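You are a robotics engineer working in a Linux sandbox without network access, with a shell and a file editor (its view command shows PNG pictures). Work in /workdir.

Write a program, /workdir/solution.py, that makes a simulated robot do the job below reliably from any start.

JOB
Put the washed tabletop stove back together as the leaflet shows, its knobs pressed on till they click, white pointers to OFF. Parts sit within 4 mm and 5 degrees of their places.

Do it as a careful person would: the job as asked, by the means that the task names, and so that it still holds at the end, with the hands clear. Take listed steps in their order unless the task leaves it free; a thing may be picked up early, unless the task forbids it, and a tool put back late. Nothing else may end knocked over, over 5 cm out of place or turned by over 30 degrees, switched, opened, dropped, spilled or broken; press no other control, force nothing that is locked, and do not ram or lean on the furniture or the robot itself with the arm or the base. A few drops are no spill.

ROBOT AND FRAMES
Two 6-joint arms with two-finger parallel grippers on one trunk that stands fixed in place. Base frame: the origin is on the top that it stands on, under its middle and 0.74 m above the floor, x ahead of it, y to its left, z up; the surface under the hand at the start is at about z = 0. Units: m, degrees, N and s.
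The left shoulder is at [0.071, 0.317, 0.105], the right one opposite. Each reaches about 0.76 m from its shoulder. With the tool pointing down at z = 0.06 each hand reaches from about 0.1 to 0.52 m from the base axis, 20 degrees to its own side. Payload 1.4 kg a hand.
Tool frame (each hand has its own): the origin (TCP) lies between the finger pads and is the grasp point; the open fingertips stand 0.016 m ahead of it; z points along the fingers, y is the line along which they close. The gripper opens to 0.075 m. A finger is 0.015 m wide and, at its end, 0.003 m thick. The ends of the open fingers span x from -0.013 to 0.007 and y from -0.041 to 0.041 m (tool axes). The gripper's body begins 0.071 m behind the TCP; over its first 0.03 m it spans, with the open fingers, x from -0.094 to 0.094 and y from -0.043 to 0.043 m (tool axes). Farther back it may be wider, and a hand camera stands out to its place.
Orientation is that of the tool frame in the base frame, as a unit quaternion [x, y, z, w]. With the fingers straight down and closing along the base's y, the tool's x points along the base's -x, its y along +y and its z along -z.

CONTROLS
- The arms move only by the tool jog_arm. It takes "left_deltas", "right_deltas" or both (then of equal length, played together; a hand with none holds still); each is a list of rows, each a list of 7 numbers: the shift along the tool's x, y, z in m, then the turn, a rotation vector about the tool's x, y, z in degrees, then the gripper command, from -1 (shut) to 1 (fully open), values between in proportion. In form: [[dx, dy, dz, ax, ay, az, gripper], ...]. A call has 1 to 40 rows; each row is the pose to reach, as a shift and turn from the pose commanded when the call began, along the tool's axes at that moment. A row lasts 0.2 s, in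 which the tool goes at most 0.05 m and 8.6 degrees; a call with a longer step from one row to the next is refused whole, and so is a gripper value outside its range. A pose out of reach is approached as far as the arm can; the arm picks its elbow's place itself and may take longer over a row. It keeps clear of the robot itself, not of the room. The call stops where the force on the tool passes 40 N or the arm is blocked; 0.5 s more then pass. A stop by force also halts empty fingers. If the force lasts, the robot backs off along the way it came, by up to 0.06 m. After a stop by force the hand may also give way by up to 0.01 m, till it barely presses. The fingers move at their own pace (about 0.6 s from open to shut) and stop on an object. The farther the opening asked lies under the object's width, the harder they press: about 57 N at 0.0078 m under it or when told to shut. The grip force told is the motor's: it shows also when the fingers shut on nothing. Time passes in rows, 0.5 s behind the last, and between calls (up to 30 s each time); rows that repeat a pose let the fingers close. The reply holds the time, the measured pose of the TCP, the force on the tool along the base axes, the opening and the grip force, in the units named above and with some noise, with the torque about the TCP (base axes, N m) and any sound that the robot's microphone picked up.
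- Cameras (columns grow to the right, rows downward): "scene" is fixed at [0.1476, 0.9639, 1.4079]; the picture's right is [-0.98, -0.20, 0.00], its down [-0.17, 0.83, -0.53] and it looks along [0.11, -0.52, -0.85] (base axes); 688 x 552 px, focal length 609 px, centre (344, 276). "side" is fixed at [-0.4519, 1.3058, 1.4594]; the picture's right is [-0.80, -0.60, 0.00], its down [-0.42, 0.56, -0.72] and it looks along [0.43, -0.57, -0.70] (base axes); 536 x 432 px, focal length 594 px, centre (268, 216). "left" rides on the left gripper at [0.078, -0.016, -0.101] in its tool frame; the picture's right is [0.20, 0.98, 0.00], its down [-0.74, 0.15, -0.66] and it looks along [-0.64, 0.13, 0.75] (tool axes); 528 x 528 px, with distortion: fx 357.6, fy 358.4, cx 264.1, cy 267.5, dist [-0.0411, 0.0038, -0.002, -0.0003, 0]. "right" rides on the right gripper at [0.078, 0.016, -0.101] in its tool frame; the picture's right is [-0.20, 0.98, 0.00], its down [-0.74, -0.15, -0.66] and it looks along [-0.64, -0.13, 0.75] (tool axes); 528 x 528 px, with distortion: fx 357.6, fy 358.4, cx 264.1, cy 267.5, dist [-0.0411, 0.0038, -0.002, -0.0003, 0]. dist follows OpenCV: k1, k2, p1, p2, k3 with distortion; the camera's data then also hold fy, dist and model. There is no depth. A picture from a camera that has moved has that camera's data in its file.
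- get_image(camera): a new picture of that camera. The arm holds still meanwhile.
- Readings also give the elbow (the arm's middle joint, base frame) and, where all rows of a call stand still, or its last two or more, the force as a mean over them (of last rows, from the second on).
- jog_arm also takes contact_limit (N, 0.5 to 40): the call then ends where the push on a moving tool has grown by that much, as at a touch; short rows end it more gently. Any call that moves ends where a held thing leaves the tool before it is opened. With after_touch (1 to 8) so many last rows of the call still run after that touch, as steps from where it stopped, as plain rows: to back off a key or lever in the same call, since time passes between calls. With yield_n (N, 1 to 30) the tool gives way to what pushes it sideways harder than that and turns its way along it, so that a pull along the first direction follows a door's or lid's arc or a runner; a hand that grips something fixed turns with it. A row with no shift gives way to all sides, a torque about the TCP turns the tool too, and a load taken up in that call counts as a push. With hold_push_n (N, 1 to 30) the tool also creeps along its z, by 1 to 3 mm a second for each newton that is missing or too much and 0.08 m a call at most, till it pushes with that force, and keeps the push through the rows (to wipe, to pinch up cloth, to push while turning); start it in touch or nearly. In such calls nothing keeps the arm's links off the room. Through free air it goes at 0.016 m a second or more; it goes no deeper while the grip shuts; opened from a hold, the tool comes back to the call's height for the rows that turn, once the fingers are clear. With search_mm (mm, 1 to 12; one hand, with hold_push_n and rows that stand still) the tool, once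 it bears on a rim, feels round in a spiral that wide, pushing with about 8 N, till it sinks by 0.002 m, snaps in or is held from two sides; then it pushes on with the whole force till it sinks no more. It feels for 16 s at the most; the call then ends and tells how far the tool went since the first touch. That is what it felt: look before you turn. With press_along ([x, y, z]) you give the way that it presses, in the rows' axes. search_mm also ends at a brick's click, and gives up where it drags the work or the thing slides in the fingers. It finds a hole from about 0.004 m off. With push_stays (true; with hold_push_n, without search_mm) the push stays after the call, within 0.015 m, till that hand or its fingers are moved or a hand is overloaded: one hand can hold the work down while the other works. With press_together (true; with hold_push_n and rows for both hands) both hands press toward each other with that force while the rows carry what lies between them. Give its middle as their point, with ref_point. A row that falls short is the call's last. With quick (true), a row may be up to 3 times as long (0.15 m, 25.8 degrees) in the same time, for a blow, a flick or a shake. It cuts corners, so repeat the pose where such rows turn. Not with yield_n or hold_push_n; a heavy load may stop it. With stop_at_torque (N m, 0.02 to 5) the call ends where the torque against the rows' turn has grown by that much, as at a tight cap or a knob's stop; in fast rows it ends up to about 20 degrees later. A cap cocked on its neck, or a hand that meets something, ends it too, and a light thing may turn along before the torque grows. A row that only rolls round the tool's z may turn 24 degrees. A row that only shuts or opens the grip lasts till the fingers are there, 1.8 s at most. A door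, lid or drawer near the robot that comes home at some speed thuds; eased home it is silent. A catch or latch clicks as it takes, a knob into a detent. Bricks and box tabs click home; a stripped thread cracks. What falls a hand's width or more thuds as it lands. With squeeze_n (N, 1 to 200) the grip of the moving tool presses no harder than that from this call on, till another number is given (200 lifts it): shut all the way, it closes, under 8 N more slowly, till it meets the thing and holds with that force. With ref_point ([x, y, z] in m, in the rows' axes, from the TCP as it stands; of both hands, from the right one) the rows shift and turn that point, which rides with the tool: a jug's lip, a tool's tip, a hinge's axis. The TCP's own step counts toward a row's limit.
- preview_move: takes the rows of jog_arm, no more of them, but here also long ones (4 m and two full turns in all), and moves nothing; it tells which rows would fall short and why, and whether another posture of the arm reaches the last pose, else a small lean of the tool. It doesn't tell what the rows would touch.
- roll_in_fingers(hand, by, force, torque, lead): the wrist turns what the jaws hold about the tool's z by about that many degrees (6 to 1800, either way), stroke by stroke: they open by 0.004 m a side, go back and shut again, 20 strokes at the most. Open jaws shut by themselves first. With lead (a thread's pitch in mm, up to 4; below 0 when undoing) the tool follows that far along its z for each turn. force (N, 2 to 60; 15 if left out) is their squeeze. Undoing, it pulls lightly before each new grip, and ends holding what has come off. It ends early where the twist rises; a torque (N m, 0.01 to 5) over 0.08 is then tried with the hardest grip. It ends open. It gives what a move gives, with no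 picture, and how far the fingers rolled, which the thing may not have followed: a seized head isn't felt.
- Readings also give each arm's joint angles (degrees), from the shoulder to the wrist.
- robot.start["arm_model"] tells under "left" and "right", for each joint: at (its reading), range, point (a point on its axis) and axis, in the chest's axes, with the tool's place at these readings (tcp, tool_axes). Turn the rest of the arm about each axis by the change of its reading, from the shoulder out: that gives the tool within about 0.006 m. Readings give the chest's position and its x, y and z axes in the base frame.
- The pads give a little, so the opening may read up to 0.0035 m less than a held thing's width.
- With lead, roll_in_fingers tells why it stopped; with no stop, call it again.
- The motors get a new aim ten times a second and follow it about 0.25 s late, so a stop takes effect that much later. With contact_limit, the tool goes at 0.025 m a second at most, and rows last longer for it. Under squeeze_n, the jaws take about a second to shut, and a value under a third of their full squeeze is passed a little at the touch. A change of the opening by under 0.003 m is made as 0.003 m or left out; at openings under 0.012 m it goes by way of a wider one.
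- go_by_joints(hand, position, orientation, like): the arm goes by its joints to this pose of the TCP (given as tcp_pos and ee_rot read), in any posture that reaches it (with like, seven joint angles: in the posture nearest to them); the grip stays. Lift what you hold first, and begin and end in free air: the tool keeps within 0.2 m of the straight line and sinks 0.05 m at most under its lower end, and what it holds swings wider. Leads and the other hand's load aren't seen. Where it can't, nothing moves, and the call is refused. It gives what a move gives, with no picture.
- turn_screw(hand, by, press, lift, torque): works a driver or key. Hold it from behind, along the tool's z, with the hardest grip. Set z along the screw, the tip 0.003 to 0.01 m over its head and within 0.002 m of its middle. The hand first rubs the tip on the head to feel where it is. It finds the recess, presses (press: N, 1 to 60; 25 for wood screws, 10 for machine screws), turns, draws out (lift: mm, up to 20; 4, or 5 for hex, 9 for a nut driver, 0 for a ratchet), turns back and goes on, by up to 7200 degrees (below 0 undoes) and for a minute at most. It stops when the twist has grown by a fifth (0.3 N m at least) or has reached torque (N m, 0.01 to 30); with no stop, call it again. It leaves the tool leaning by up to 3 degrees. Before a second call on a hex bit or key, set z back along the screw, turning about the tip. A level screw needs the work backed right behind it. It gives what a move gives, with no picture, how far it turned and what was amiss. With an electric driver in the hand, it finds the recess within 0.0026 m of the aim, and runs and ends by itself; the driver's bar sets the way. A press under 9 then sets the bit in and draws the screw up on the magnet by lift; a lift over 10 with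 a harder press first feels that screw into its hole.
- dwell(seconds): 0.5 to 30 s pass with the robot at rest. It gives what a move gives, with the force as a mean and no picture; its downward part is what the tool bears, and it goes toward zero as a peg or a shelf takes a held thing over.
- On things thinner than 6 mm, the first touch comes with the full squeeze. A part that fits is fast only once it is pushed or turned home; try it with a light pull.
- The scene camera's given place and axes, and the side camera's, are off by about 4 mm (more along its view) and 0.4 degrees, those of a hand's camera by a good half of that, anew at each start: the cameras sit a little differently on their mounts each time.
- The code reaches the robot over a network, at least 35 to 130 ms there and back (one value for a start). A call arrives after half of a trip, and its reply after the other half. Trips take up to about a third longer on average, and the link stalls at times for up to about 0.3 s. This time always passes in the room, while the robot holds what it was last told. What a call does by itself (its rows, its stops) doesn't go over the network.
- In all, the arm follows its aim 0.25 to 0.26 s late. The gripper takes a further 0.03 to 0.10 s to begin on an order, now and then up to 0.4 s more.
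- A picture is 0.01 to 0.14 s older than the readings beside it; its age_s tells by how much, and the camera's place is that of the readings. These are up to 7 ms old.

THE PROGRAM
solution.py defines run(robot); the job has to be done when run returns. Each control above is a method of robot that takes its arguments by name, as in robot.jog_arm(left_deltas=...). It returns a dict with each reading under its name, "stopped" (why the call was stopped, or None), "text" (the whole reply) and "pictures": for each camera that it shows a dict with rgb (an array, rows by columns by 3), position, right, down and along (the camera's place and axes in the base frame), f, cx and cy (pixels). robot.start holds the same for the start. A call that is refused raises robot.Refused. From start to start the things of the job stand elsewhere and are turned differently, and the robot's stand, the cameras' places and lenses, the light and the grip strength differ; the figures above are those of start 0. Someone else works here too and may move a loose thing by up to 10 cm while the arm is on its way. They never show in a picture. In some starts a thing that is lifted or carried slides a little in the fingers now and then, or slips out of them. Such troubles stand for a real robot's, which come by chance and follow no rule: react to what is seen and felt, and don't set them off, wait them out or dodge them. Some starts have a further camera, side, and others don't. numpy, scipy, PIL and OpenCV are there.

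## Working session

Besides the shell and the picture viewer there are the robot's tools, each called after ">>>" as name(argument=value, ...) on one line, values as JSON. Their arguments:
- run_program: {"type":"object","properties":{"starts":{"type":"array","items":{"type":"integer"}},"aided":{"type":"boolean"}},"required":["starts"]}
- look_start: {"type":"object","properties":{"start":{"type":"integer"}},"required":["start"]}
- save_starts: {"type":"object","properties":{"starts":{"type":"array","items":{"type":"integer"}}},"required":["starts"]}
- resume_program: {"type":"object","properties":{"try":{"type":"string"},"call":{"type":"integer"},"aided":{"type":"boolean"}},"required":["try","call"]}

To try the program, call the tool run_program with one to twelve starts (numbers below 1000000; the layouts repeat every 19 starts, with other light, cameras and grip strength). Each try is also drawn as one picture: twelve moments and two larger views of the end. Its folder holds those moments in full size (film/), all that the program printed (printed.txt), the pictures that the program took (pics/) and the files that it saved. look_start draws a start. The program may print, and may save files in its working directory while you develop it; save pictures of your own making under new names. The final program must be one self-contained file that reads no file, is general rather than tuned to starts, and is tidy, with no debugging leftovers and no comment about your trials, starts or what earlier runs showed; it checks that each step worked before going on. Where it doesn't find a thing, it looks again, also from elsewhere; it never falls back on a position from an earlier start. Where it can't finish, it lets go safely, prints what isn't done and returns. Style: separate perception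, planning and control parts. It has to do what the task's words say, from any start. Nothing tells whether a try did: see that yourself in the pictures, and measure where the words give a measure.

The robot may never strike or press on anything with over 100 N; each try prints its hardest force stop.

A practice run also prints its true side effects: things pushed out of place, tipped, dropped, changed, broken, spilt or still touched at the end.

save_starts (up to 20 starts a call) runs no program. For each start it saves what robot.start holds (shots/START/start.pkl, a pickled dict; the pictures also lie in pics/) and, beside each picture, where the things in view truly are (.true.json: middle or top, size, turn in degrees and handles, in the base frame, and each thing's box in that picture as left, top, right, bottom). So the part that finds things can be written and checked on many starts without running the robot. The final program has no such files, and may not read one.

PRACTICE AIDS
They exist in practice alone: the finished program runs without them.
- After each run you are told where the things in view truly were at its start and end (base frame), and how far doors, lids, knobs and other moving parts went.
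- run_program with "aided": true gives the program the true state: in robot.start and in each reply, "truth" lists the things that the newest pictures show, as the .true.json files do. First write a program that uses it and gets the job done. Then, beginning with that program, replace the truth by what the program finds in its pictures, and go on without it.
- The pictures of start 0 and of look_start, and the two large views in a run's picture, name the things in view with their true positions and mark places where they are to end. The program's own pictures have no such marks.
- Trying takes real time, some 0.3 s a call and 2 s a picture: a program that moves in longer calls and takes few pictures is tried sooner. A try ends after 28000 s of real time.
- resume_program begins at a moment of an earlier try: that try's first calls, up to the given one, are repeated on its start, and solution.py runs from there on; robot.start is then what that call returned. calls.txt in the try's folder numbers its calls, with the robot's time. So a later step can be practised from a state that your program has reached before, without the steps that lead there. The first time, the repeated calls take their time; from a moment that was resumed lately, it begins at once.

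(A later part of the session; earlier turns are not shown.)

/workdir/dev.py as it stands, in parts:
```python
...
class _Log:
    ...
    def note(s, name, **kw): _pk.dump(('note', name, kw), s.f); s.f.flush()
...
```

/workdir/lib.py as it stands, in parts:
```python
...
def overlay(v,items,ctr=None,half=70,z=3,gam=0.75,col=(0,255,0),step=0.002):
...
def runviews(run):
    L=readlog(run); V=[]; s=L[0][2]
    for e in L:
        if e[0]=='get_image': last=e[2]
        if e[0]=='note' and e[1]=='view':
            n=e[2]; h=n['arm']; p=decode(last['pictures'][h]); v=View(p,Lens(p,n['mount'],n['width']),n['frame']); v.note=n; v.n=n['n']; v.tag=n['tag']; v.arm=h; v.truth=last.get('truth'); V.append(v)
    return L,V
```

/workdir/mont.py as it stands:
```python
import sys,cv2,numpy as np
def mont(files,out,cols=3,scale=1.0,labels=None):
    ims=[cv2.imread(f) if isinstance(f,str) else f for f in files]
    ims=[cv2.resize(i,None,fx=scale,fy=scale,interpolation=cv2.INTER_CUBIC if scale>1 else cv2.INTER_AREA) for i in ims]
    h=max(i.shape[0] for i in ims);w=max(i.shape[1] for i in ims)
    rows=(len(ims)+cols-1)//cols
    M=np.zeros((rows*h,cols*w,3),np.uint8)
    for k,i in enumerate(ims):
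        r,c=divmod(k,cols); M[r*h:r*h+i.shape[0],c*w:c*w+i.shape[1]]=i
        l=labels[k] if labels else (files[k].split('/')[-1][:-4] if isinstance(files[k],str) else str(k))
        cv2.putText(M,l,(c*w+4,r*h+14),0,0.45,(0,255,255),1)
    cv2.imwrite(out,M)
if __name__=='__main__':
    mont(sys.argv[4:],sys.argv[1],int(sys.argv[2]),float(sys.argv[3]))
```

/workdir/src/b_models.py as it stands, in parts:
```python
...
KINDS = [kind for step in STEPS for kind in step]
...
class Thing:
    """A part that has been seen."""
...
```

>>> run_program(starts=[58,60,61,62,63,67,68,69,70,71,72,74], aided=true)

```text
start 58: the program ran to its end; ended at 1223 s after 465 calls; force stops 0; side effects: none; picture: runs/016_start58/film.png
truly, at the start (base frame, m): green tabletop stove middle [0.31, 0.001, 0.04], turned -87.0 degrees; drip bowl middle [0.475, -0.402, 0.017], turned 78.0 degrees; large flame ring middle [0.455, 0.331, 0.019], turned 151.0 degrees; large flame cover middle [0.352, -0.371, 0.017], turned -90.0 degrees; pot support middle [0.34, 0.5, 0.033], turned -90.0 degrees; drip bowl middle [0.525, -0.611, 0.016], turned -103.0 degrees; small flame ring middle [0.557, 0.372, 0.019], turned 108.0 degrees; small flame cover middle [0.319, -0.468, 0.017], turned 0.0 degrees; pot support middle [0.337, 0.357, 0.033], turned 84.0 degrees; drip bowl middle [0.23, -0.583, 0.017], turned -100.0 degrees; medium flame ring middle [0.549, 0.255, 0.017], turned 38.0 degrees; medium flame cover middle [0.262, -0.352, 0.017], turned -90.0 degrees; pot support middle [0.522, 0.54, 0.033], turned -65.0 degrees; wind guard middle [0.396, -0.287, 0.048], turned 0.0 degrees; red stove knob middle [0.155, 0.402, 0.013], turned -71.0 degrees; red stove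 knob middle [0.178, 0.467, 0.019], turned 9.0 degrees
truly, at the end (base frame, m): green tabletop stove middle [0.31, 0.001, 0.04], turned -87.0 degrees; drip bowl middle [0.315, 0.147, 0.062], turned 114.0 degrees; large flame ring middle [0.455, 0.331, 0.019], turned 151.0 degrees; large flame cover middle [0.352, -0.371, 0.017], turned -90.0 degrees; pot support middle [0.34, 0.5, 0.033], turned -90.0 degrees; drip bowl middle [0.327, -0.145, 0.062], turned -11.0 degrees; small flame ring middle [0.557, 0.372, 0.019], turned 108.0 degrees; small flame cover middle [0.319, -0.468, 0.017], turned 0.0 degrees; pot support middle [0.337, 0.357, 0.033], turned 84.0 degrees; drip bowl middle [0.321, 0.0, 0.062], turned 82.0 degrees; medium flame ring middle [0.549, 0.255, 0.017], turned 38.0 degrees; medium flame cover middle [0.262, -0.352, 0.017], turned -90.0 degrees; pot support middle [0.522, 0.54, 0.033], turned -65.0 degrees; wind guard middle [0.396, -0.287, 0.048], turned 0.0 degrees; red stove knob middle [0.155, 0.402, 0.013], turned -71.0 degrees; red stove knob middle [0.178, 0.467, 0.019], turned 9.0 degrees
84 Setback: the right arm was held up: stopped in row 7 (right hand): the held thing left the tool; the commanded pose is now the measured one
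109 Setback: the drip bowl can't be set down as it is held
276 Setback: the drip bowl doesn't go home
304 Setback: no drip bowl is within reach
329 Setback: no drip bowl is within reach
352 Setback: no drip bowl is within reach
369 Setback: no drip bowl is within reach
394 Setback: no drip bowl is within reach
419 Setback: no drip bowl is within reach
444 Setback: no drip bowl is within reach
465 Setback: no drip bowl is within reach
465 Traceback (most recent call last):
  File "solution.py", line 2070, in build
    self.fill(kind, seat)
    ~~~~~~~~~^^^^^^^^^^^^
  File "solution.py", line 2110, in fill
    raise Setback("no %s could be put on" % kind.name)
<run_path>.Setback: no drip bowl could be put on

465 cpu 173 clock 1222.8

start 60: the program ran to its end; ended at 679 s after 285 calls; force stops 0; side effects: none; picture: runs/016_start60/film.png
truly, at the start (base frame, m): green tabletop stove middle [0.33, -0.195, 0.04], turned -86.0 degrees; drip bowl middle [0.569, -0.682, 0.017], turned 169.0 degrees; large flame ring middle [0.558, 0.059, 0.016], turned 12.0 degrees; large flame cover middle [0.358, -0.773, 0.017], turned 152.0 degrees; pot support middle [0.369, 0.323, 0.033], turned -178.0 degrees; drip bowl middle [0.481, -0.815, 0.015], turned -169.0 degrees; small flame ring middle [0.45, 0.157, 0.019], turned -179.0 degrees; small flame cover middle [0.362, -0.651, 0.017], turned -83.0 degrees; pot support middle [0.34, 0.14, 0.033], turned -90.0 degrees; drip bowl middle [0.214, -0.763, 0.017], turned -64.0 degrees; medium flame ring middle [0.465, 0.098, 0.019], turned -90.0 degrees; medium flame cover middle [0.256, -0.545, 0.017], turned -91.0 degrees; pot support middle [0.515, 0.279, 0.033], turned 86.0 degrees; wind guard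 middle [0.393, -0.484, 0.048], turned -1.0 degrees; red stove knob middle [0.221, 0.25, 0.023], turned -19.0 degrees; red stove knob middle [0.142, 0.166, 0.013], turned -14.0 degrees
truly, at the end (base frame, m): green tabletop stove middle [0.33, -0.195, 0.04], turned -86.0 degrees; drip bowl middle [0.342, -0.194, 0.062], turned -135.0 degrees; large flame ring middle [0.558, 0.059, 0.016], turned 12.0 degrees; large flame cover middle [0.358, -0.773, 0.017], turned 152.0 degrees; pot support middle [0.369, 0.323, 0.033], turned -178.0 degrees; drip bowl middle [0.481, -0.815, 0.015], turned -169.0 degrees; small flame ring middle [0.45, 0.157, 0.019], turned -179.0 degrees; small flame cover middle [0.362, -0.651, 0.017], turned -83.0 degrees; pot support middle [0.34, 0.14, 0.033], turned -90.0 degrees; drip bowl middle [0.331, -0.051, 0.062], turned 35.0 degrees; medium flame ring middle [0.465, 0.098, 0.019], turned -90.0 degrees; medium flame cover middle [0.256, -0.545, 0.017], turned -91.0 degrees; pot support middle [0.515, 0.279, 0.033], turned 86.0 degrees; wind guard middle [0.393, -0.484, 0.048], turned -1.0 degrees; red stove knob middle [0.221, 0.25, 0.023], turned -19.0 degrees; red stove knob middle [0.142, 0.166, 0.013], turned -14.0 degrees
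123 Setback: no drip bowl is within reach
135 Setback: the drip bowl isn't where it was
145 Setback: the drip bowl isn't where it was
164 Setback: no drip bowl is within reach
189 Setback: no drip bowl is within reach
214 Setback: no drip bowl is within reach
239 Setback: the drip bowl isn't where it was
262 Setback: no drip bowl is within reach
285 Setback: the drip bowl isn't where it was
285 Traceback (most recent call last):
  File "solution.py", line 2070, in build
    self.fill(kind, seat)
    ~~~~~~~~~^^^^^^^^^^^^
  File "solution.py", line 2110, in fill
    raise Setback("no %s could be put on" % kind.name)
<run_path>.Setback: no drip bowl could be put on

285 cpu 118 clock 678.8

start 61: the program ran to its end; ended at 1544 s after 623 calls; force stops 0; side effects: none; picture: runs/016_start61/film.png
truly, at the start (base frame, m): green tabletop stove middle [0.317, 0.058, 0.04], turned -88.0 degrees; drip bowl middle [0.487, -0.345, 0.017], turned -76.0 degrees; large flame ring middle [0.464, 0.442, 0.019], turned -111.0 degrees; large flame cover middle [0.354, -0.3, 0.017], turned -90.0 degrees; pot support middle [0.34, 0.55, 0.033], turned -90.0 degrees; drip bowl middle [0.511, -0.514, 0.017], turned 2.0 degrees; small flame ring middle [0.557, 0.414, 0.019], turned 34.0 degrees; small flame cover middle [0.294, -0.35, 0.017], turned -90.0 degrees; pot support middle [0.34, 0.39, 0.033], turned -90.0 degrees; drip bowl middle [0.24, -0.476, 0.017], turned 123.0 degrees; medium flame ring middle [0.503, 0.313, 0.019], turned -34.0 degrees; medium flame cover middle [0.264, -0.28, 0.017], turned -90.0 degrees; pot support middle [0.529, 0.569, 0.033], turned -101.0 degrees; wind guard middle [0.399, -0.216, 0.048], turned 0.0 degrees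; red stove knob middle [0.143, 0.486, 0.013], turned -137.0 degrees; red stove knob middle [0.244, 0.517, 0.023], turned 22.0 degrees
truly, at the end (base frame, m): green tabletop stove middle [0.317, 0.058, 0.04], turned -88.0 degrees; drip bowl middle [0.322, 0.204, 0.062], turned -17.0 degrees; large flame ring middle [0.323, 0.204, 0.076], turned -143.0 degrees; large flame cover middle [0.323, 0.204, 0.085], turned 93.0 degrees; pot support middle [0.335, -0.086, 0.078], turned -177.0 degrees; drip bowl middle [0.334, -0.085, 0.062], turned 7.0 degrees; small flame ring middle [0.329, 0.059, 0.076], turned -25.0 degrees; small flame cover middle [0.329, 0.059, 0.085], turned -26.0 degrees; pot support middle [0.329, 0.059, 0.078], turned -178.0 degrees; drip bowl middle [0.328, 0.059, 0.062], turned -148.0 degrees; medium flame ring middle [0.335, -0.087, 0.076], turned -13.0 degrees; medium flame cover middle [0.334, -0.086, 0.085], turned 14.0 degrees; pot support middle [0.323, 0.205, 0.078], turned -178.0 degrees; wind guard middle [0.405, 0.062, 0.093], turned 92.0 degrees; red stove knob middle [0.238, -0.09, 0.071], turned -87.0 degrees; red stove knob middle [0.227, 0.2, 0.071], turned -89.0 degrees
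358 Setback: the pot support isn't where it was
541 Setback: the knob doesn't go home
623 cpu 125 clock 1543.9

start 62: the program ran to its end; ended at 642 s after 260 calls; force stops 0; side effects: none; picture: runs/016_start62/film.png
truly, at the start (base frame, m): green tabletop stove middle [0.329, -0.1, 0.04], turned -86.0 degrees; drip bowl middle [0.537, -0.537, 0.017], turned 9.0 degrees; large flame ring middle [0.544, 0.266, 0.019], turned 109.0 degrees; large flame cover middle [0.387, -0.501, 0.017], turned -129.0 degrees; pot support middle [0.338, 0.456, 0.033], turned 95.0 degrees; drip bowl middle [0.49, -0.685, 0.017], turned 48.0 degrees; small flame ring middle [0.547, 0.148, 0.015], turned -137.0 degrees; small flame cover middle [0.357, -0.694, 0.017], turned 94.0 degrees; pot support middle [0.321, 0.242, 0.033], turned 175.0 degrees; drip bowl middle [0.224, -0.709, 0.017], turned -139.0 degrees; medium flame ring middle [0.465, 0.198, 0.019], turned -90.0 degrees; medium flame cover middle [0.26, -0.478, 0.017], turned -93.0 degrees; pot support middle [0.519, 0.468, 0.032], turned 172.0 degrees; wind guard middle [0.398, -0.42, 0.048], turned -3.0 degrees; red stove knob middle [0.26, 0.354, 0.023], turned 43.0 degrees; red stove knob middle [0.165, 0.229, 0.013], turned -89.0 degrees
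truly, at the end (base frame, m): green tabletop stove middle [0.329, -0.1, 0.04], turned -86.0 degrees; drip bowl middle [0.34, -0.1, 0.062], turned 175.0 degrees; large flame ring middle [0.544, 0.266, 0.019], turned 109.0 degrees; large flame cover middle [0.387, -0.501, 0.017], turned -129.0 degrees; pot support middle [0.338, 0.456, 0.033], turned 95.0 degrees; drip bowl middle [0.35, -0.245, 0.062], turned 152.0 degrees; small flame ring middle [0.547, 0.148, 0.015], turned -137.0 degrees; small flame cover middle [0.357, -0.694, 0.017], turned 94.0 degrees; pot support middle [0.321, 0.242, 0.033], turned 175.0 degrees; drip bowl middle [0.331, 0.045, 0.062], turned -5.0 degrees; medium flame ring middle [0.349, -0.245, 0.076], turned 176.0 degrees; medium flame cover middle [0.26, -0.478, 0.017], turned -93.0 degrees; pot support middle [0.519, 0.468, 0.032], turned 172.0 degrees; wind guard middle [0.398, -0.42, 0.048], turned -3.0 degrees; red stove knob middle [0.26, 0.354, 0.023], turned 43.0 degrees; red stove knob middle [0.165, 0.229, 0.013], turned -89.0 degrees
121 Setback: the drip bowl can't be set down as it is held
132 Setback: the drip bowl can't be set down as it is held
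242 Setback: no small flame ring is within reach
246 Setback: no small flame ring is within reach
248 Setback: no small flame ring is within reach
250 Setback: no small flame ring is within reach
252 Setback: no small flame ring is within reach
254 Setback: no small flame ring is within reach
256 Setback: no small flame ring is within reach
258 Setback: no small flame ring is within reach
260 Setback: no small flame ring is within reach
260 Traceback (most recent call last):
  File "solution.py", line 2070, in build
    self.fill(kind, seat)
    ~~~~~~~~~^^^^^^^^^^^^
  File "solution.py", line 2110, in fill
    raise Setback("no %s could be put on" % kind.name)
<run_path>.Setback: no small flame ring could be put on

260 cpu 78 clock 641.7

start 63: the program ran to its end; ended at 1910 s after 772 calls; force stops 0; side effects: none; picture: runs/016_start63/film.png
truly, at the start (base frame, m): green tabletop stove middle [0.271, 0.092, 0.04], turned -88.0 degrees; drip bowl middle [0.529, -0.262, 0.016], turned -90.0 degrees; large flame ring middle [0.418, 0.483, 0.019], turned -89.0 degrees; large flame cover middle [0.27, -0.492, 0.017], turned -15.0 degrees; pot support middle [0.244, 0.642, 0.033], turned 159.0 degrees; drip bowl middle [0.478, -0.416, 0.017], turned 56.0 degrees; small flame ring middle [0.532, 0.5, 0.015], turned 129.0 degrees; small flame cover middle [0.269, -0.334, 0.017], turned 51.0 degrees; pot support middle [0.293, 0.447, 0.033], turned -89.0 degrees; drip bowl middle [0.143, -0.436, 0.017], turned 168.0 degrees; medium flame ring middle [0.419, 0.406, 0.019], turned -89.0 degrees; medium flame cover middle [0.258, -0.247, 0.017], turned -20.0 degrees; pot support middle [0.418, 0.643, 0.033], turned -5.0 degrees; wind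 guard middle [0.331, -0.188, 0.048], turned 1.0 degrees; red stove knob middle [0.125, 0.416, 0.013], turned 11.0 degrees; red stove knob middle [0.081, 0.473, 0.013], turned 104.0 degrees
truly, at the end (base frame, m): green tabletop stove middle [0.271, 0.092, 0.04], turned -88.0 degrees; drip bowl middle [0.277, 0.238, 0.062], turned -25.0 degrees; large flame ring middle [0.277, 0.238, 0.076], turned -130.0 degrees; large flame cover middle [0.276, 0.239, 0.085], turned 135.0 degrees; pot support middle [0.279, 0.239, 0.078], turned 92.0 degrees; drip bowl middle [0.281, 0.093, 0.062], turned 119.0 degrees; small flame ring middle [0.282, 0.092, 0.076], turned 65.0 degrees; small flame cover middle [0.282, 0.092, 0.085], turned 124.0 degrees; pot support middle [0.283, 0.092, 0.078], turned -178.0 degrees; drip bowl middle [0.289, -0.052, 0.062], turned -41.0 degrees; medium flame ring middle [0.288, -0.053, 0.076], turned 180.0 degrees; medium flame cover middle [0.288, -0.052, 0.085], turned 93.0 degrees; pot support middle [0.288, -0.053, 0.078], turned -88.0 degrees; wind guard middle [0.336, -0.186, 0.059], turned 0.0 degrees; red stove knob middle [0.125, 0.416, 0.013], turned 11.0 degrees; red stove knob middle [0.081, 0.473, 0.013], turned 104.0 degrees
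225 Setback: no small flame ring is within reach
240 Setback: the small flame ring isn't under the hand
255 Setback: the fingers didn't get down to the small flame ring
262 Setback: the small flame ring isn't under the hand
620 Setback: the wind guard doesn't go home
721 Setback: the wind guard doesn't go home
732 Setback: the wind guard isn't where it was
734 Setback: no wind guard is within reach
741 Setback: no wind guard is within reach
748 Setback: no wind guard is within reach
752 Setback: no wind guard is within reach
762 Setback: the wind guard isn't under the hand
772 Setback: the wind guard isn't where it was
772 Traceback (most recent call last):
  File "solution.py", line 2070, in build
    self.fill(kind, seat)
    ~~~~~~~~~^^^^^^^^^^^^
  File "solution.py", line 2110, in fill
    raise Setback("no %s could be put on" % kind.name)
<run_path>.Setback: no wind guard could be put on

772 cpu 187 clock 1910.0

start 67: the program ran to its end; ended at 1430 s after 617 calls; force stops 0; side effects: none; picture: runs/016_start67/film.png
truly, at the start (base frame, m): green tabletop stove middle [0.313, 0.097, 0.04], turned -89.0 degrees; drip bowl middle [0.523, -0.266, 0.017], turned -1.0 degrees; large flame ring middle [0.499, 0.516, 0.019], turned 17.0 degrees; large flame cover middle [0.352, -0.278, 0.017], turned -90.0 degrees; pot support middle [0.34, 0.6, 0.033], turned -90.0 degrees; drip bowl middle [0.533, -0.445, 0.017], turned 58.0 degrees; small flame ring middle [0.58, 0.499, 0.015], turned -130.0 degrees; small flame cover middle [0.292, -0.328, 0.017], turned -90.0 degrees; pot support middle [0.34, 0.44, 0.033], turned -90.0 degrees; drip bowl middle [0.351, -0.473, 0.017], turned -139.0 degrees; medium flame ring middle [0.464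, 0.389, 0.019], turned -116.0 degrees; medium flame cover middle [0.262, -0.258, 0.017], turned -90.0 degrees; pot support middle [0.512, 0.664, 0.033], turned 177.0 degrees; wind guard middle [0.396, -0.194, 0.048], turned 0.0 degrees; red stove knob middle [0.167, 0.51, 0.013], turned 64.0 degrees; red stove knob middle [0.136, 0.454, 0.013], turned -68.0 degrees
truly, at the end (base frame, m): green tabletop stove middle [0.313, 0.097, 0.04], turned -89.0 degrees; drip bowl middle [0.326, -0.047, 0.062], turned 54.0 degrees; large flame ring middle [0.321, 0.242, 0.076], turned -15.0 degrees; large flame cover middle [0.32, 0.242, 0.085], turned 34.0 degrees; pot support middle [0.326, -0.048, 0.078], turned -179.0 degrees; drip bowl middle [0.323, 0.098, 0.062], turned 140.0 degrees; small flame ring middle [0.323, 0.097, 0.076], turned -170.0 degrees; small flame cover middle [0.322, 0.097, 0.085], turned -28.0 degrees; pot support middle [0.325, 0.098, 0.078], turned -179.0 degrees; drip bowl middle [0.321, 0.243, 0.062], turned -95.0 degrees; medium flame ring middle [0.327, -0.047, 0.076], turned -175.0 degrees; medium flame cover middle [0.326, -0.046, 0.085], turned 12.0 degrees; pot support middle [0.32, 0.244, 0.078], turned 91.0 degrees; wind guard middle [0.4, 0.1, 0.093], turned 91.0 degrees; red stove knob middle [0.225, 0.24, 0.071], turned -90.0 degrees; red stove knob middle [0.23, -0.05, 0.071], turned -90.0 degrees
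617 cpu 116 clock 1430.2

start 68: the program ran to its end; ended at 1669 s after 688 calls; force stops 0; side effects: none; picture: runs/016_start68/film.png
truly, at the start (base frame, m): green tabletop stove middle [0.323, 0.098, 0.04], turned -88.0 degrees; drip bowl middle [0.551, -0.293, 0.017], turned 137.0 degrees; large flame ring middle [0.465, 0.475, 0.019], turned -90.0 degrees; large flame cover middle [0.382, -0.296, 0.017], turned -86.0 degrees; pot support middle [0.34, 0.6, 0.033], turned -90.0 degrees; drip bowl middle [0.523, -0.484, 0.017], turned -114.0 degrees; small flame ring middle [0.553, 0.419, 0.019], turned -87.0 degrees; small flame cover middle [0.358, -0.381, 0.017], turned -2.0 degrees; pot support middle [0.34, 0.44, 0.033], turned -90.0 degrees; drip bowl middle [0.292, -0.506, 0.016], turned -106.0 degrees; medium flame ring middle [0.465, 0.398, 0.019], turned -90.0 degrees; medium flame cover middle [0.257, -0.33, 0.017], turned 72.0 degrees; pot support middle [0.49, 0.6, 0.033], turned -90.0 degrees; wind guard middle [0.38, -0.179, 0.048], turned 2.0 degrees; red stove knob middle [0.208, 0.632, 0.023], turned -35.0 degrees; red stove knob middle [0.204, 0.512, 0.023], turned 58.0 degrees
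truly, at the end (base frame, m): green tabletop stove middle [0.323, 0.098, 0.04], turned -88.0 degrees; drip bowl middle [0.334, 0.097, 0.062], turned -171.0 degrees; large flame ring middle [0.328, 0.243, 0.076], turned -90.0 degrees; large flame cover middle [0.328, 0.243, 0.085], turned 27.0 degrees; pot support middle [0.338, -0.048, 0.078], turned -178.0 degrees; drip bowl middle [0.338, -0.047, 0.062], turned -73.0 degrees; small flame ring middle [0.333, 0.098, 0.076], turned -136.0 degrees; small flame cover middle [0.332, 0.098, 0.085], turned 70.0 degrees; pot support middle [0.335, 0.097, 0.078], turned -178.0 degrees; drip bowl middle [0.33, 0.243, 0.062], turned 51.0 degrees; medium flame ring middle [0.339, -0.047, 0.076], turned 180.0 degrees; medium flame cover middle [0.338, -0.047, 0.085], turned 125.0 degrees; pot support middle [0.329, 0.244, 0.078], turned -178.0 degrees; wind guard middle [0.409, 0.1, 0.093], turned 92.0 degrees; red stove knob middle [0.243, -0.05, 0.071], turned -89.0 degrees; red stove knob middle [0.232, 0.239, 0.071], turned -88.0 degrees
416 Setback: the fingers missed the pot support (0.0270)
566 Setback: the wind guard doesn't rest as it should
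688 cpu 118 clock 1668.9

start 69: the program ran to its end; ended at 1407 s after 568 calls; force stops 0; side effects: none; picture: runs/016_start69/film.png
truly, at the start (base frame, m): green tabletop stove middle [0.259, 0.042, 0.04], turned -92.0 degrees; drip bowl middle [0.52, -0.344, 0.017], turned -2.0 degrees; large flame ring middle [0.409, 0.395, 0.019], turned -2.0 degrees; large flame cover middle [0.296, -0.284, 0.017], turned 0.0 degrees; pot support middle [0.319, 0.538, 0.033], turned -73.0 degrees; drip bowl middle [0.406, -0.552, 0.017], turned 15.0 degrees; small flame ring middle [0.531, 0.404, 0.015], turned 109.0 degrees; small flame cover middle [0.235, -0.365, 0.017], turned -90.0 degrees; pot support middle [0.291, 0.384, 0.033], turned -92.0 degrees; drip bowl middle [0.19, -0.527, 0.017], turned -118.0 degrees; medium flame ring middle [0.464, 0.317, 0.019], turned -165.0 degrees; medium flame cover middle [0.205, -0.295, 0.017], turned -90.0 degrees; pot support middle [0.496, 0.572, 0.033], turned -151.0 degrees; wind guard middle [0.34, -0.231, 0.048], turned 0.0 degrees; red stove knob middle [0.165, 0.498, 0.023], turned -108.0 degrees; red stove knob middle [0.163, 0.417, 0.023], turned 168.0 degrees
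truly, at the end (base frame, m): green tabletop stove middle [0.259, 0.042, 0.04], turned -92.0 degrees; drip bowl middle [0.265, -0.102, 0.062], turned 88.0 degrees; large flame ring middle [0.276, 0.187, 0.076], turned -38.0 degrees; large flame cover middle [0.277, 0.187, 0.085], turned -22.0 degrees; pot support middle [0.265, -0.104, 0.078], turned 178.0 degrees; drip bowl middle [0.276, 0.188, 0.062], turned 127.0 degrees; small flame ring middle [0.27, 0.041, 0.076], turned 59.0 degrees; small flame cover middle [0.269, 0.041, 0.085], turned 8.0 degrees; pot support middle [0.272, 0.042, 0.078], turned 178.0 degrees; drip bowl middle [0.271, 0.043, 0.062], turned 3.0 degrees; medium flame ring middle [0.265, -0.104, 0.076], turned -136.0 degrees; medium flame cover middle [0.265, -0.104, 0.085], turned 20.0 degrees; pot support middle [0.277, 0.188, 0.078], turned 88.0 degrees; wind guard middle [0.347, 0.04, 0.093], turned 88.0 degrees; red stove knob middle [0.174, 0.045, 0.071], turned -91.0 degrees; red stove knob middle [0.169, -0.1, 0.071], turned -93.0 degrees
568 cpu 132 clock 1406.6

start 70: the program ran to its end; ended at 605 s after 248 calls; force stops 0; side effects: none; picture: runs/016_start70/film.png
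truly, at the start (base frame, m): green tabletop stove middle [0.336, 0.139, 0.04], turned -91.0 degrees; drip bowl middle [0.499, -0.23, 0.017], turned -164.0 degrees; large flame ring middle [0.467, 0.536, 0.019], turned -91.0 degrees; large flame cover middle [0.338, -0.224, 0.017], turned -91.0 degrees; pot support middle [0.346, 0.694, 0.033], turned -97.0 degrees; drip bowl middle [0.523, -0.43, 0.017], turned -80.0 degrees; small flame ring middle [0.581, 0.563, 0.016], turned -115.0 degrees; small flame cover middle [0.194, -0.369, 0.017], turned -86.0 degrees; pot support middle [0.358, 0.516, 0.033], turned 98.0 degrees; drip bowl middle [0.311, -0.428, 0.017], turned -131.0 degrees; medium flame ring middle [0.523, 0.411, 0.016], turned 73.0 degrees; medium flame cover middle [0.317, -0.302, 0.017], turned -147.0 degrees; pot support middle [0.493, 0.661, 0.033], turned -91.0 degrees; wind guard middle [0.384, -0.14, 0.048], turned -1.0 degrees; red stove knob middle [0.144, 0.474, 0.013], turned -110.0 degrees; red stove knob middle [0.16, 0.583, 0.013], turned 89.0 degrees
truly, at the end (base frame, m): green tabletop stove middle [0.336, 0.139, 0.04], turned -91.0 degrees; drip bowl middle [0.499, -0.229, 0.017], turned -164.0 degrees; large flame ring middle [0.467, 0.536, 0.019], turned -91.0 degrees; large flame cover middle [0.338, -0.224, 0.017], turned -91.0 degrees; pot support middle [0.346, 0.694, 0.033], turned -97.0 degrees; drip bowl middle [0.499, -0.321, 0.025], turned -62.0 degrees; small flame ring middle [0.581, 0.563, 0.016], turned -115.0 degrees; small flame cover middle [0.194, -0.369, 0.017], turned -86.0 degrees; pot support middle [0.358, 0.516, 0.033], turned 98.0 degrees; drip bowl middle [0.348, 0.284, 0.062], turned -108.0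 degrees; medium flame ring middle [0.523, 0.411, 0.016], turned 73.0 degrees; medium flame cover middle [0.317, -0.302, 0.017], turned -147.0 degrees; pot support middle [0.493, 0.661, 0.033], turned -91.0 degrees; wind guard middle [0.384, -0.14, 0.048], turned -1.0 degrees; red stove knob middle [0.144, 0.474, 0.013], turned -110.0 degrees; red stove knob middle [0.16, 0.583, 0.013], turned 89.0 degrees
140 Setback: the right arm was held up: stopped in row 9 (right hand): the held thing left the tool; the commanded pose is now the measured one
172 Setback: the drip bowl isn't where it was
176 Setback: the drip bowl isn't where it was
204 Setback: the drip bowl isn't where it was
214 Setback: the drip bowl isn't where it was
218 Setback: the drip bowl isn't where it was
228 Setback: the drip bowl isn't where it was
242 Setback: the drip bowl isn't where it was
248 Setback: the drip bowl isn't where it was
248 Traceback (most recent call last):
  File "solution.py", line 2070, in build
    self.fill(kind, seat)
    ~~~~~~~~~^^^^^^^^^^^^
  File "solution.py", line 2110, in fill
    raise Setback("no %s could be put on" % kind.name)
<run_path>.Setback: no drip bowl could be put on

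248 cpu 113 clock 604.8

start 71: the program ran to its end; ended at 809 s after 301 calls; force stops 0; side effects: none; picture: runs/016_start71/film.png
truly, at the start (base frame, m): green tabletop stove middle [0.263, -0.001, 0.04], turned -89.0 degrees; drip bowl middle [0.414, -0.386, 0.017], turned -89.0 degrees; large flame ring middle [0.415, 0.375, 0.019], turned -90.0 degrees; large flame cover middle [0.299, -0.373, 0.017], turned -89.0 degrees; pot support middle [0.29, 0.5, 0.033], turned -90.0 degrees; drip bowl middle [0.361, -0.601, 0.017], turned 70.0 degrees; small flame ring middle [0.508, 0.262, 0.019], turned 117.0 degrees; small flame cover middle [0.24, -0.424, 0.017], turned -89.0 degrees; pot support middle [0.29, 0.34, 0.033], turned -90.0 degrees; drip bowl middle [0.196, -0.557, 0.017], turned 174.0 degrees; medium flame ring middle [0.388, 0.45, 0.019], turned 96.0 degrees; pot support middle [0.51, 0.528, 0.032], turned -156.0 degrees; wind guard middle [0.343, -0.288, 0.048], turned 1.0 degrees; red stove knob middle [0.129, 0.351, 0.019], turned -165.0 degrees; red stove knob middle [0.086, 0.477, 0.013], turned -167.0 degrees; red stove knob middle [0.198, 0.3, 0.023], turned 86.0 degrees
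truly, at the end (base frame, m): green tabletop stove middle [0.263, -0.001, 0.04], turned -89.0 degrees; drip bowl middle [0.414, -0.386, 0.017], turned -89.0 degrees; large flame ring middle [0.415, 0.375, 0.019], turned -90.0 degrees; large flame cover middle [0.299, -0.373, 0.017], turned -89.0 degrees; pot support middle [0.29, 0.5, 0.033], turned -90.0 degrees; drip bowl middle [0.274, 0.0, 0.062], turned 165.0 degrees; small flame ring middle [0.508, 0.262, 0.019], turned 117.0 degrees; small flame cover middle [0.24, -0.424, 0.017], turned -89.0 degrees; pot support middle [0.29, 0.34, 0.033], turned -90.0 degrees; drip bowl middle [0.272, 0.145, 0.062], turned -80.0 degrees; medium flame ring middle [0.388, 0.45, 0.019], turned 96.0 degrees; pot support middle [0.51, 0.528, 0.032], turned -156.0 degrees; wind guard middle [0.343, -0.288, 0.048], turned 1.0 degrees; red stove knob middle [0.129, 0.351, 0.019], turned -165.0 degrees; red stove knob middle [0.086, 0.477, 0.013], turned -167.0 degrees; red stove knob middle [0.198, 0.3, 0.023], turned 86.0 degrees
73 Setback: the drip bowl isn't where it was
87 Setback: the drip bowl isn't where it was
190 Setback: no drip bowl is within reach
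206 Setback: no drip bowl is within reach
219 Setback: no drip bowl is within reach
234 Setback: no drip bowl is within reach
249 Setback: no drip bowl is within reach
260 Setback: the drip bowl isn't where it was
275 Setback: no drip bowl is within reach
290 Setback: no drip bowl is within reach
301 Setback: no drip bowl is within reach
301 Traceback (most recent call last):
  File "solution.py", line 2070, in build
    self.fill(kind, seat)
    ~~~~~~~~~^^^^^^^^^^^^
  File "solution.py", line 2110, in fill
    raise Setback("no %s could be put on" % kind.name)
<run_path>.Setback: no drip bowl could be put on

301 cpu 145 clock 809.1

start 72: the program ran to its end; ended at 1906 s after 695 calls; force stops 0; side effects: none; picture: runs/016_start72/film.png
truly, at the start (base frame, m): green tabletop stove middle [0.313, 0.063, 0.04], turned -91.0 degrees; drip bowl middle [0.513, -0.355, 0.017], turned 72.0 degrees; large flame ring middle [0.565, 0.317, 0.016], turned -177.0 degrees; large flame cover middle [0.4, -0.352, 0.017], turned 93.0 degrees; pot support middle [0.34, 0.55, 0.033], turned -90.0 degrees; drip bowl middle [0.503, -0.571, 0.016], turned 72.0 degrees; small flame ring middle [0.535, 0.39, 0.019], turned -90.0 degrees; small flame cover middle [0.292, -0.424, 0.017], turned 60.0 degrees; pot support middle [0.34, 0.39, 0.033], turned -90.0 degrees; drip bowl middle [0.33, -0.55, 0.017], turned -123.0 degrees; medium flame ring middle [0.461, 0.395, 0.019], turned 72.0 degrees; medium flame cover middle [0.262, -0.304, 0.017], turned -92.0 degrees; pot support middle [0.534, 0.61, 0.031], turned -68.0 degrees; wind guard middle [0.399, -0.244, 0.048], turned -2.0 degrees; red stove knob middle [0.154, 0.473, 0.013], turned 58.0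 degrees; red stove knob middle [0.231, 0.605, 0.023], turned 173.0 degrees
truly, at the end (base frame, m): green tabletop stove middle [0.313, 0.063, 0.04], turned -91.0 degrees; drip bowl middle [0.321, -0.081, 0.062], turned 163.0 degrees; large flame ring middle [0.565, 0.317, 0.016], turned -177.0 degrees; large flame cover middle [0.4, -0.352, 0.017], turned 93.0 degrees; pot support middle [0.34, 0.55, 0.033], turned -90.0 degrees; drip bowl middle [0.323, 0.063, 0.062], turned -159.0 degrees; small flame ring middle [0.535, 0.39, 0.019], turned -90.0 degrees; small flame cover middle [0.292, -0.424, 0.017], turned 60.0 degrees; pot support middle [0.34, 0.39, 0.033], turned -90.0 degrees; drip bowl middle [0.326, 0.208, 0.062], turned -76.0 degrees; medium flame ring middle [0.461, 0.395, 0.019], turned 72.0 degrees; medium flame cover middle [0.262, -0.304, 0.017], turned -92.0 degrees; pot support middle [0.534, 0.61, 0.031], turned -68.0 degrees; wind guard middle [0.399, -0.244, 0.048], turned -2.0 degrees; red stove knob middle [0.154, 0.473, 0.013], turned 58.0 degrees; red stove knob middle [0.231, 0.605, 0.023], turned 173.0 degrees
99 Setback: the drip bowl can't be set down as it is held
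194 Setback: the drip bowl doesn't go home
207 Setback: the drip bowl can't be set down as it is held
302 Setback: the drip bowl doesn't go home
316 Setback: the drip bowl can't be set down as it is held
427 Setback: the drip bowl doesn't go home
507 Setback: no drip bowl is within reach
532 Setback: no drip bowl is within reach
557 Setback: no drip bowl is within reach
578 Setback: no drip bowl is within reach
603 Setback: no drip bowl is within reach
626 Setback: no drip bowl is within reach
651 Setback: no drip bowl is within reach
670 Setback: no drip bowl is within reach
695 Setback: no drip bowl is within reach
695 Traceback (most recent call last):
  File "solution.py", line 2070, in build
    self.fill(kind, seat)
    ~~~~~~~~~^^^^^^^^^^^^
  File "solution.py", line 2110, in fill
    raise Setback("no %s could be put on" % kind.name)
<run_path>.Setback: no drip bowl could be put on

695 cpu 229 clock 1905.6

start 74: the program ran to its end; ended at 618 s after 224 calls; force stops 2, the hardest at 40 N; side effects: stove bowl1 is still touched; picture: runs/016_start74/film.png
truly, at the start (base frame, m): green tabletop stove middle [0.263, 0.051, 0.04], turned -87.0 degrees; drip bowl middle [0.427, -0.365, 0.017], turned 45.0 degrees; large flame ring middle [0.499, 0.459, 0.019], turned -50.0 degrees; large flame cover middle [0.333, -0.516, 0.017], turned 48.0 degrees; pot support middle [0.292, 0.558, 0.033], turned -86.0 degrees; drip bowl middle [0.497, -0.529, 0.017], turned 107.0 degrees; small flame ring middle [0.516, 0.341, 0.019], turned 100.0 degrees; small flame cover middle [0.239, -0.381, 0.017], turned -89.0 degrees; pot support middle [0.303, 0.399, 0.033], turned -86.0 degrees; drip bowl middle [0.184, -0.499, 0.017], turned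 -33.0 degrees; medium flame ring middle [0.405, 0.451, 0.019], turned -4.0 degrees; medium flame cover middle [0.207, -0.312, 0.017], turned -89.0 degrees; pot support middle [0.507, 0.612, 0.031], turned -174.0 degrees; wind guard middle [0.341, -0.245, 0.048], turned 1.0 degrees; red stove knob middle [0.159, 0.602, 0.023], turned -6.0 degrees; red stove knob middle [0.104, 0.486, 0.013], turned -89.0 degrees
truly, at the end (base frame, m): green tabletop stove middle [0.263, 0.051, 0.04], turned -87.0 degrees; drip bowl middle [0.266, 0.195, 0.062], turned 23.0 degrees; large flame ring middle [0.499, 0.459, 0.019], turned -50.0 degrees; large flame cover middle [0.333, -0.516, 0.017], turned 48.0 degrees; pot support middle [0.292, 0.558, 0.033], turned -86.0 degrees; drip bowl middle [0.506, -0.534, 0.017], turned 117.0 degrees; small flame ring middle [0.516, 0.341, 0.019], turned 100.0 degrees; small flame cover middle [0.239, -0.381, 0.017], turned -89.0 degrees; pot support middle [0.303, 0.399, 0.033], turned -86.0 degrees; drip bowl middle [0.275, 0.051, 0.062], turned 110.0 degrees; medium flame ring middle [0.405, 0.451, 0.019], turned -4.0 degrees; medium flame cover middle [0.207, -0.312, 0.017], turned -89.0 degrees; pot support middle [0.507, 0.612, 0.031], turned -174.0 degrees; wind guard middle [0.341, -0.245, 0.048], turned 1.0 degrees; red stove knob middle [0.159, 0.602, 0.023], turned -6.0 degrees; red stove knob middle [0.104, 0.486, 0.013], turned -89.0 degrees
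116 Setback: the drip bowl isn't where it was
124 Setback: the drip bowl isn't where it was
132 Setback: the drip bowl isn't under the hand
201 Setback: the drip bowl can't be set down as it is held
206 Setback: the drip bowl isn't where it was
209 Setback: the right arm was held up: stopped in row 5 (right hand): the force on the tool passed its limit at 40 N (the readings are from after the stop); the commanded pose is now the measured one
214 Setback: the drip bowl isn't where it was
215 Setback: the right arm was held up: stopped in row 7 (right hand): the force on the tool passed its limit at 40 N (the readings are from after the stop); the commanded pose is now the measured one
224 Setback: the drip bowl isn't where it was
224 Traceback (most recent call last):
  File "solution.py", line 2070, in build
    self.fill(kind, seat)
    ~~~~~~~~~^^^^^^^^^^^^
  File "solution.py", line 2110, in fill
    raise Setback("no %s could be put on" % kind.name)
<run_path>.Setback: no drip bowl could be put on

224 cpu 65 clock 617.6
```

```bash
cd /workdir; sed -n 1,62p runs/016_start58/dev.txt | grep -v "reach \[" | cut -c1-100
```

```text
 70  lacking ['knob'] 16
 75    under 0.73 [-1.2  0.2  1.6 -1.5 -0.2  0.1]
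 75  > drip bowl 0 right final cost 3.3 lean 12
 82    hold 0.69 [ 1.5 -0.3 -1.2 -0.2 -0.4  0.2]
 83   STOP 83 stopped in row 7 (right hand): the held thing left the tool; the commanded pose is now
 84 Setback: the right arm was held up: stopped in row 7 (right hand): the held thing left the tool;
 92    under 0.71 [-0.7  0.   0.9 -1.8  0.2  0.1]
 92  > drip bowl 0 right final cost 3.3 lean 12
 99    hold 0.68 [ 2.6 -1.8 -0.9 -1.7  1.9 -0. ]
102    hold 0.68 [-0.4  1.5  0.1 -0.2 -1.2  0. ]
107    down [-0.9 -0.9 -0.  -0.3  0.4  0. ]
107    down [-0.9 -0.9 -0.  -0.3  0.4  0. ]
109 Setback: the drip bowl can't be set down as it is held
142    under 0.66 [-2.5 -2.2  1.8 -0.1  0.1 -0.1]
142  > drip bowl 0 right final cost 3.5 lean 16
151    hold 0.7 [ 0.3 -1.7  0.3 -0.1 -0.4 -0.1]
153    hold 0.65 [-0.4 -0.6 -0.2 -0.4  0.2 -0.1]
162    down [ 0.7  0.9 -0.2  0.2 -0.4  0.1]
162    down [ 0.7  0.9 -0.2  0.2 -0.4  0.1]
166    rests 0.73 [-0.2  0.1 -0.8  0.2  0.2 -0.1]
196    under 0.66 [-0.7 -1.3 -0.6  0.9  0.2  0.1]
196  > drip bowl 1 right final cost 4.2 lean 21
209    hold 0.61 [-0.1 -1.7  0.7 -0.6 -0.1  0.1]
211    hold 0.65 [-1.1  1.2 -0.3  0.1  0.1  0. ]
220    down [ 4.2 -8.9 12.  -2.9 -1.  -0. ]
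221    feel None None
221    down [ 2.8 -9.1 13.8 -6.9 -5.9  2.2]
225    hold 0.69 [-0.5  0.2  0.3  0.3  0.1 -0. ]
234    down [  4.9 -11.4  12.2  -2.6  -1.1  -0.1]
235    feel None None
235    down [  3.6 -12.   12.8  -4.1  -2.6   0.7]
239    hold 0.67 [ 0.2 -0.8 -0.2 -0.1  0.1 -0.1]
246    down [  3.9 -10.6  12.1  -2.6  -1.    0.2]
247    feel None None
247    down [ 5.7 -9.4 12.2 -7.5 -3.7  0.5]
251    hold 0.66 [-0.1  0.8  0.5  0.5  0.1 -0. ]
260    down [  4.2 -11.6  12.6  -3.2  -1.    0.1]
261    feel None None
261    down [ 2.6 -9.8 14.  -6.8 -4.3  1.3]
265    hold 0.66 [ 0.2  0.1 -0.   0.6 -0.1 -0.1]
274    down [ 1.1  0.3  0.2 -0.4 -0.   0. ]
274    down [ 1.1  0.3  0.2 -0.4 -0.   0. ]
276 Setback: the drip bowl doesn't go home
304 Setback: no drip bowl is within reach
329 Setback: no drip bowl is within reach
352 Setback: no drip bowl is within reach
369 Setback: no drip bowl is within reach
394 Setback: no drip bowl is within reach
419 Setback: no drip bowl is within reach
444 Setback: no drip bowl is within reach
465 Setback: no drip bowl is within reach
465 Traceback (most recent call last):
  File "solution.py", line 2070, in build
    self.fill(kind, seat)
    ~~~~~~~~~^^^^^^^^^^^^
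  File "solution.py", line 2110, in fill
    raise Setback("no %s could be put on" % kind.name)
<run_path>.Setback: no drip bowl could be put on
```

```bash
cd /workdir; f(){ echo == $1; grep -v "reach \[" runs/016_start$1/dev.txt | awk -v a=$2 -v b=$3 '$1>=a && $1<=b' | cut -c1-120; }; f 74 70 224; f 71 60 190; f 70 125 180
```

```text
== 74
 76    hold 0.65 [ 1.3 -1.2 -1.2  0.6  1.6 -0.1]
 79    hold 0.7 [ 1.   0.6 -3.  -1.   0.8  0.2]
 88    down [-0.6  0.1 -0.8  0.5  0.   0.1]
 88    down [-0.6  0.1 -0.8  0.5  0.   0.1]
 92    rests 0.78 [-1.5 -2.1 -1.   0.4  1.8  0.1]
 96    under 0.74 [-4.1 -0.5 -1.6 -0.1 -0.   0.1]
 96  > drip bowl 1 right final cost 1.8 lean 0
103    hold 0.69 [ 3.7 -0.7  3.  -2.   0.3 -0. ]
105    hold 0.68 [-2.1  0.6  0.8 -0.   0.   0.1]
110    down [ 1.1 -0.2  0.3  0.  -0.3  0.2]
110    down [ 1.1 -0.2  0.3  0.  -0.3  0.2]
114    rests 0.72 [-0.8  0.1 -0.9 -1.6 -1.1  0.3]
116 Setback: the drip bowl isn't where it was
124 Setback: the drip bowl isn't where it was
132    under 0.17 [-1.3  0.7 -0.1  0.2  0.   0. ]
132 Setback: the drip bowl isn't under the hand
138    under 0.69 [ 3.5  2.9 -0.8  1.7  0.8  0.1]
138  > drip bowl 2 right final cost 1.8 lean 0
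151    hold 0.66 [-2.1 -0.2 -0.4  0.3 -0.9  0.2]
154    hold 0.7 [-1.1  0.2  0.5  0.   0.2  0.1]
161    down [ 0.4  0.5  9.1 -0.  -0.5  0.2]
162    feel None None
162    down [ 0.1 -1.9  8.8 -0.6 -0.  -0.7]
166    hold 0.69 [-0.1 -0.4  0.4  0.  -0.1  0.1]
175    down [-0.1 -0.3  9.6 -0.2 -0.1  0. ]
176    feel None None
176    down [-0.3 -3.1  8.8  0.2  0.8 -0.1]
180    hold 0.7 [ 0.4  0.3  0.9  1.6  1.3 -0. ]
185    down [-1.  -0.7 10.9 -0.2 -0.5 -0. ]
186    feel None None
186    down [-2.3 -3.6 10.1  1.4 -0.1 -0.5]
190    hold 0.69 [ 0.6 -0.  -0.6 -1.5 -1.8  0.2]
201 Setback: the drip bowl can't be set down as it is held
206 Setback: the drip bowl isn't where it was
209   STOP 209 stopped in row 5 (right hand): the force on the tool passed its limit at 40 N (the readings are from afte
209 Setback: the right arm was held up: stopped in row 5 (right hand): the force on the tool passed its limit at 40 N (t
214 Setback: the drip bowl isn't where it was
215   STOP 215 stopped in row 7 (right hand): the force on the tool passed its limit at 40 N (the readings are from afte
215 Setback: the right arm was held up: stopped in row 7 (right hand): the force on the tool passed its limit at 40 N (t
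224 Setback: the drip bowl isn't where it was
224 Traceback (most recent call last):
224 cpu 65 clock 617.6
== 71
 70  lacking ['medium flame cover', 'knob'] 13
 73 Setback: the drip bowl isn't where it was
 87 Setback: the drip bowl isn't where it was
111    under 0.7 [-1.7 -0.8  0.1 -0.4 -0.  -0.1]
111  > drip bowl 0 right final cost 2.7 lean 16
118    hold 0.56 [-0.1 -0.9  1.  -1.4 -1.1  0.1]
120    hold 0.65 [-1.5  0.3  0.5  0.3  0.   0.1]
129    down [-0.2 -0.5  0.2 -0.4 -0.1 -0.1]
129    down [-0.2 -0.5  0.2 -0.4 -0.1 -0.1]
133    rests 0.67 [-0.8 -0.5 -0.  -1.2 -0.6 -0.4]
149    under 0.7 [ 0.  -0.3 -0.2 -0.5 -0.2 -0. ]
149  > drip bowl 1 right final cost 2.0 lean 8
160    hold 0.66 [ 2.  -0.8  1.1 -2.1  0.5 -0. ]
162    hold 0.66 [-1.3 -0.  -0.8  1.4 -0.4  0.2]
171    down [ 0.1  0.5 -0.9 -0.1 -0.1 -0.3]
171    down [ 0.1  0.5 -0.9 -0.1 -0.1 -0.3]
175    rests 0.69 [-0.3  0.3 -1.   0.2 -0.2 -0.2]
190 Setback: no drip bowl is within reach
== 70
127    under 0.55 [ 0.3 -1.6  0.6 -1.6 -0.1 -0. ]
127  > drip bowl 1 right final cost 3.6 lean 24
138    hold 0.65 [ 1.2 -0.3 -0.2 -1.3 -0.8 -0. ]
139   STOP 139 stopped in row 9 (right hand): the held thing left the tool; the commanded pose is now the measured one
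140 Setback: the right arm was held up: stopped in row 9 (right hand): the held thing left the tool; the commanded pose 
172 Setback: the drip bowl isn't where it was
176 Setback: the drip bowl isn't where it was
```

```bash
cd /workdir; cat >> lib.py <<'E'
KN={k.name:k for k in KINDS}
def believed(v): return [Thing(KN[k],f,seat=s) for k,f,s in v.note['things']]
def showviews(spec,z=0.75,cols=4,out='v/a.png'):
    ims=[]
    for run,ns in spec:
        L,V=runviews(run)
        for n in ns:
            v=min(V,key=lambda v:abs(v.n-n)); im=overlay(v,[(t.kind.shape,t.frame) for t in believed(v)],z=z,step=0.004)
            cv2.putText(im,f'{run[-2:]}:{v.n} {v.tag}',(20,14),0,0.45,(0,255,255),1); ims.append(im)
    mont(ims,out,cols)
E
cat > t.py <<'E'
from lib import *
for r in ('016_start74','016_start71','016_start70'):
    L,V=runviews(r); print(r,[(v.n,v.tag[:4]) for v in V if 70<v.n<225])
showviews([('016_start74',(116,124,132,206)),('016_start71',(73,87)),('016_start70',(139,143,172,176,204,214))])
E
python3 t.py
```

```text
016_start74 [(76, 'see_'), (79, 'see_'), (92, 'chec'), (94, 'look'), (96, 'hove'), (103, 'see_'), (105, 'see_'), (114, 'chec'), (116, 'look'), (118, 'swee'), (120, 'swee'), (122, 'swee'), (124, 'look'), (126, 'swee'), (128, 'swee'), (130, 'look'), (132, 'hove'), (134, 'look'), (136, 'look'), (138, 'hove'), (151, 'see_'), (154, 'see_'), (166, 'see_'), (180, 'see_'), (190, 'see_'), (204, 'look'), (206, 'look'), (208, 'swee'), (212, 'swee'), (214, 'look'), (218, 'swee'), (220, 'swee'), (222, 'swee'), (224, 'look')]
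016_start71 [(73, 'look'), (75, 'swee'), (77, 'swee'), (79, 'swee'), (81, 'swee'), (83, 'swee'), (85, 'swee'), (87, 'look'), (89, 'swee'), (91, 'swee'), (93, 'swee'), (96, 'swee'), (98, 'swee'), (100, 'swee'), (102, 'swee'), (104, 'swee'), (106, 'swee'), (109, 'look'), (111, 'hove'), (118, 'see_'), (120, 'see_'), (133, 'chec'), (135, 'swee'), (138, 'swee'), (140, 'swee'), (142, 'swee'), (144, 'swee'), (147, 'look'), (149, 'hove'), (160, 'see_'), (162, 'see_'), (175, 'chec'), (177, 'swee'), (180, 'swee'), (182, 'swee'), (184, 'swee'), (186, 'swee'), (188, 'swee'), (190, 'swee'), (192, 'swee'), (194, 'swee'), (197, 'swee'), (199, 'swee'), (201, 'swee'), (203, 'swee'), (206, 'swee'), (208, 'swee'), (211, 'swee'), (213, 'swee'), (215, 'swee'), (217, 'swee'), (219, 'swee'), (221, 'swee'), (223, 'swee')]
016_start70 [(73, 'look'), (75, 'hove'), (82, 'see_'), (84, 'see_'), (97, 'chec'), (100, 'hove'), (107, 'see_'), (109, 'see_'), (122, 'chec'), (125, 'look'), (127, 'hove'), (138, 'see_'), (144, 'look'), (146, 'swee'), (148, 'swee'), (150, 'swee'), (152, 'swee'), (154, 'swee'), (156, 'swee'), (159, 'swee'), (161, 'swee'), (163, 'swee'), (165, 'swee'), (167, 'swee'), (169, 'swee'), (172, 'look'), (174, 'swee'), (176, 'look'), (178, 'swee'), (180, 'swee'), (182, 'swee'), (184, 'swee'), (186, 'swee'), (188, 'swee'), (191, 'swee'), (193, 'swee'), (195, 'swee'), (197, 'swee'), (199, 'swee'), (201, 'swee'), (204, 'look'), (206, 'swee'), (208, 'swee'), (210, 'swee'), (212, 'swee'), (214, 'look'), (216, 'swee'), (218, 'look'), (220, 'swee'), (222, 'swee'), (224, 'swee')]
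```

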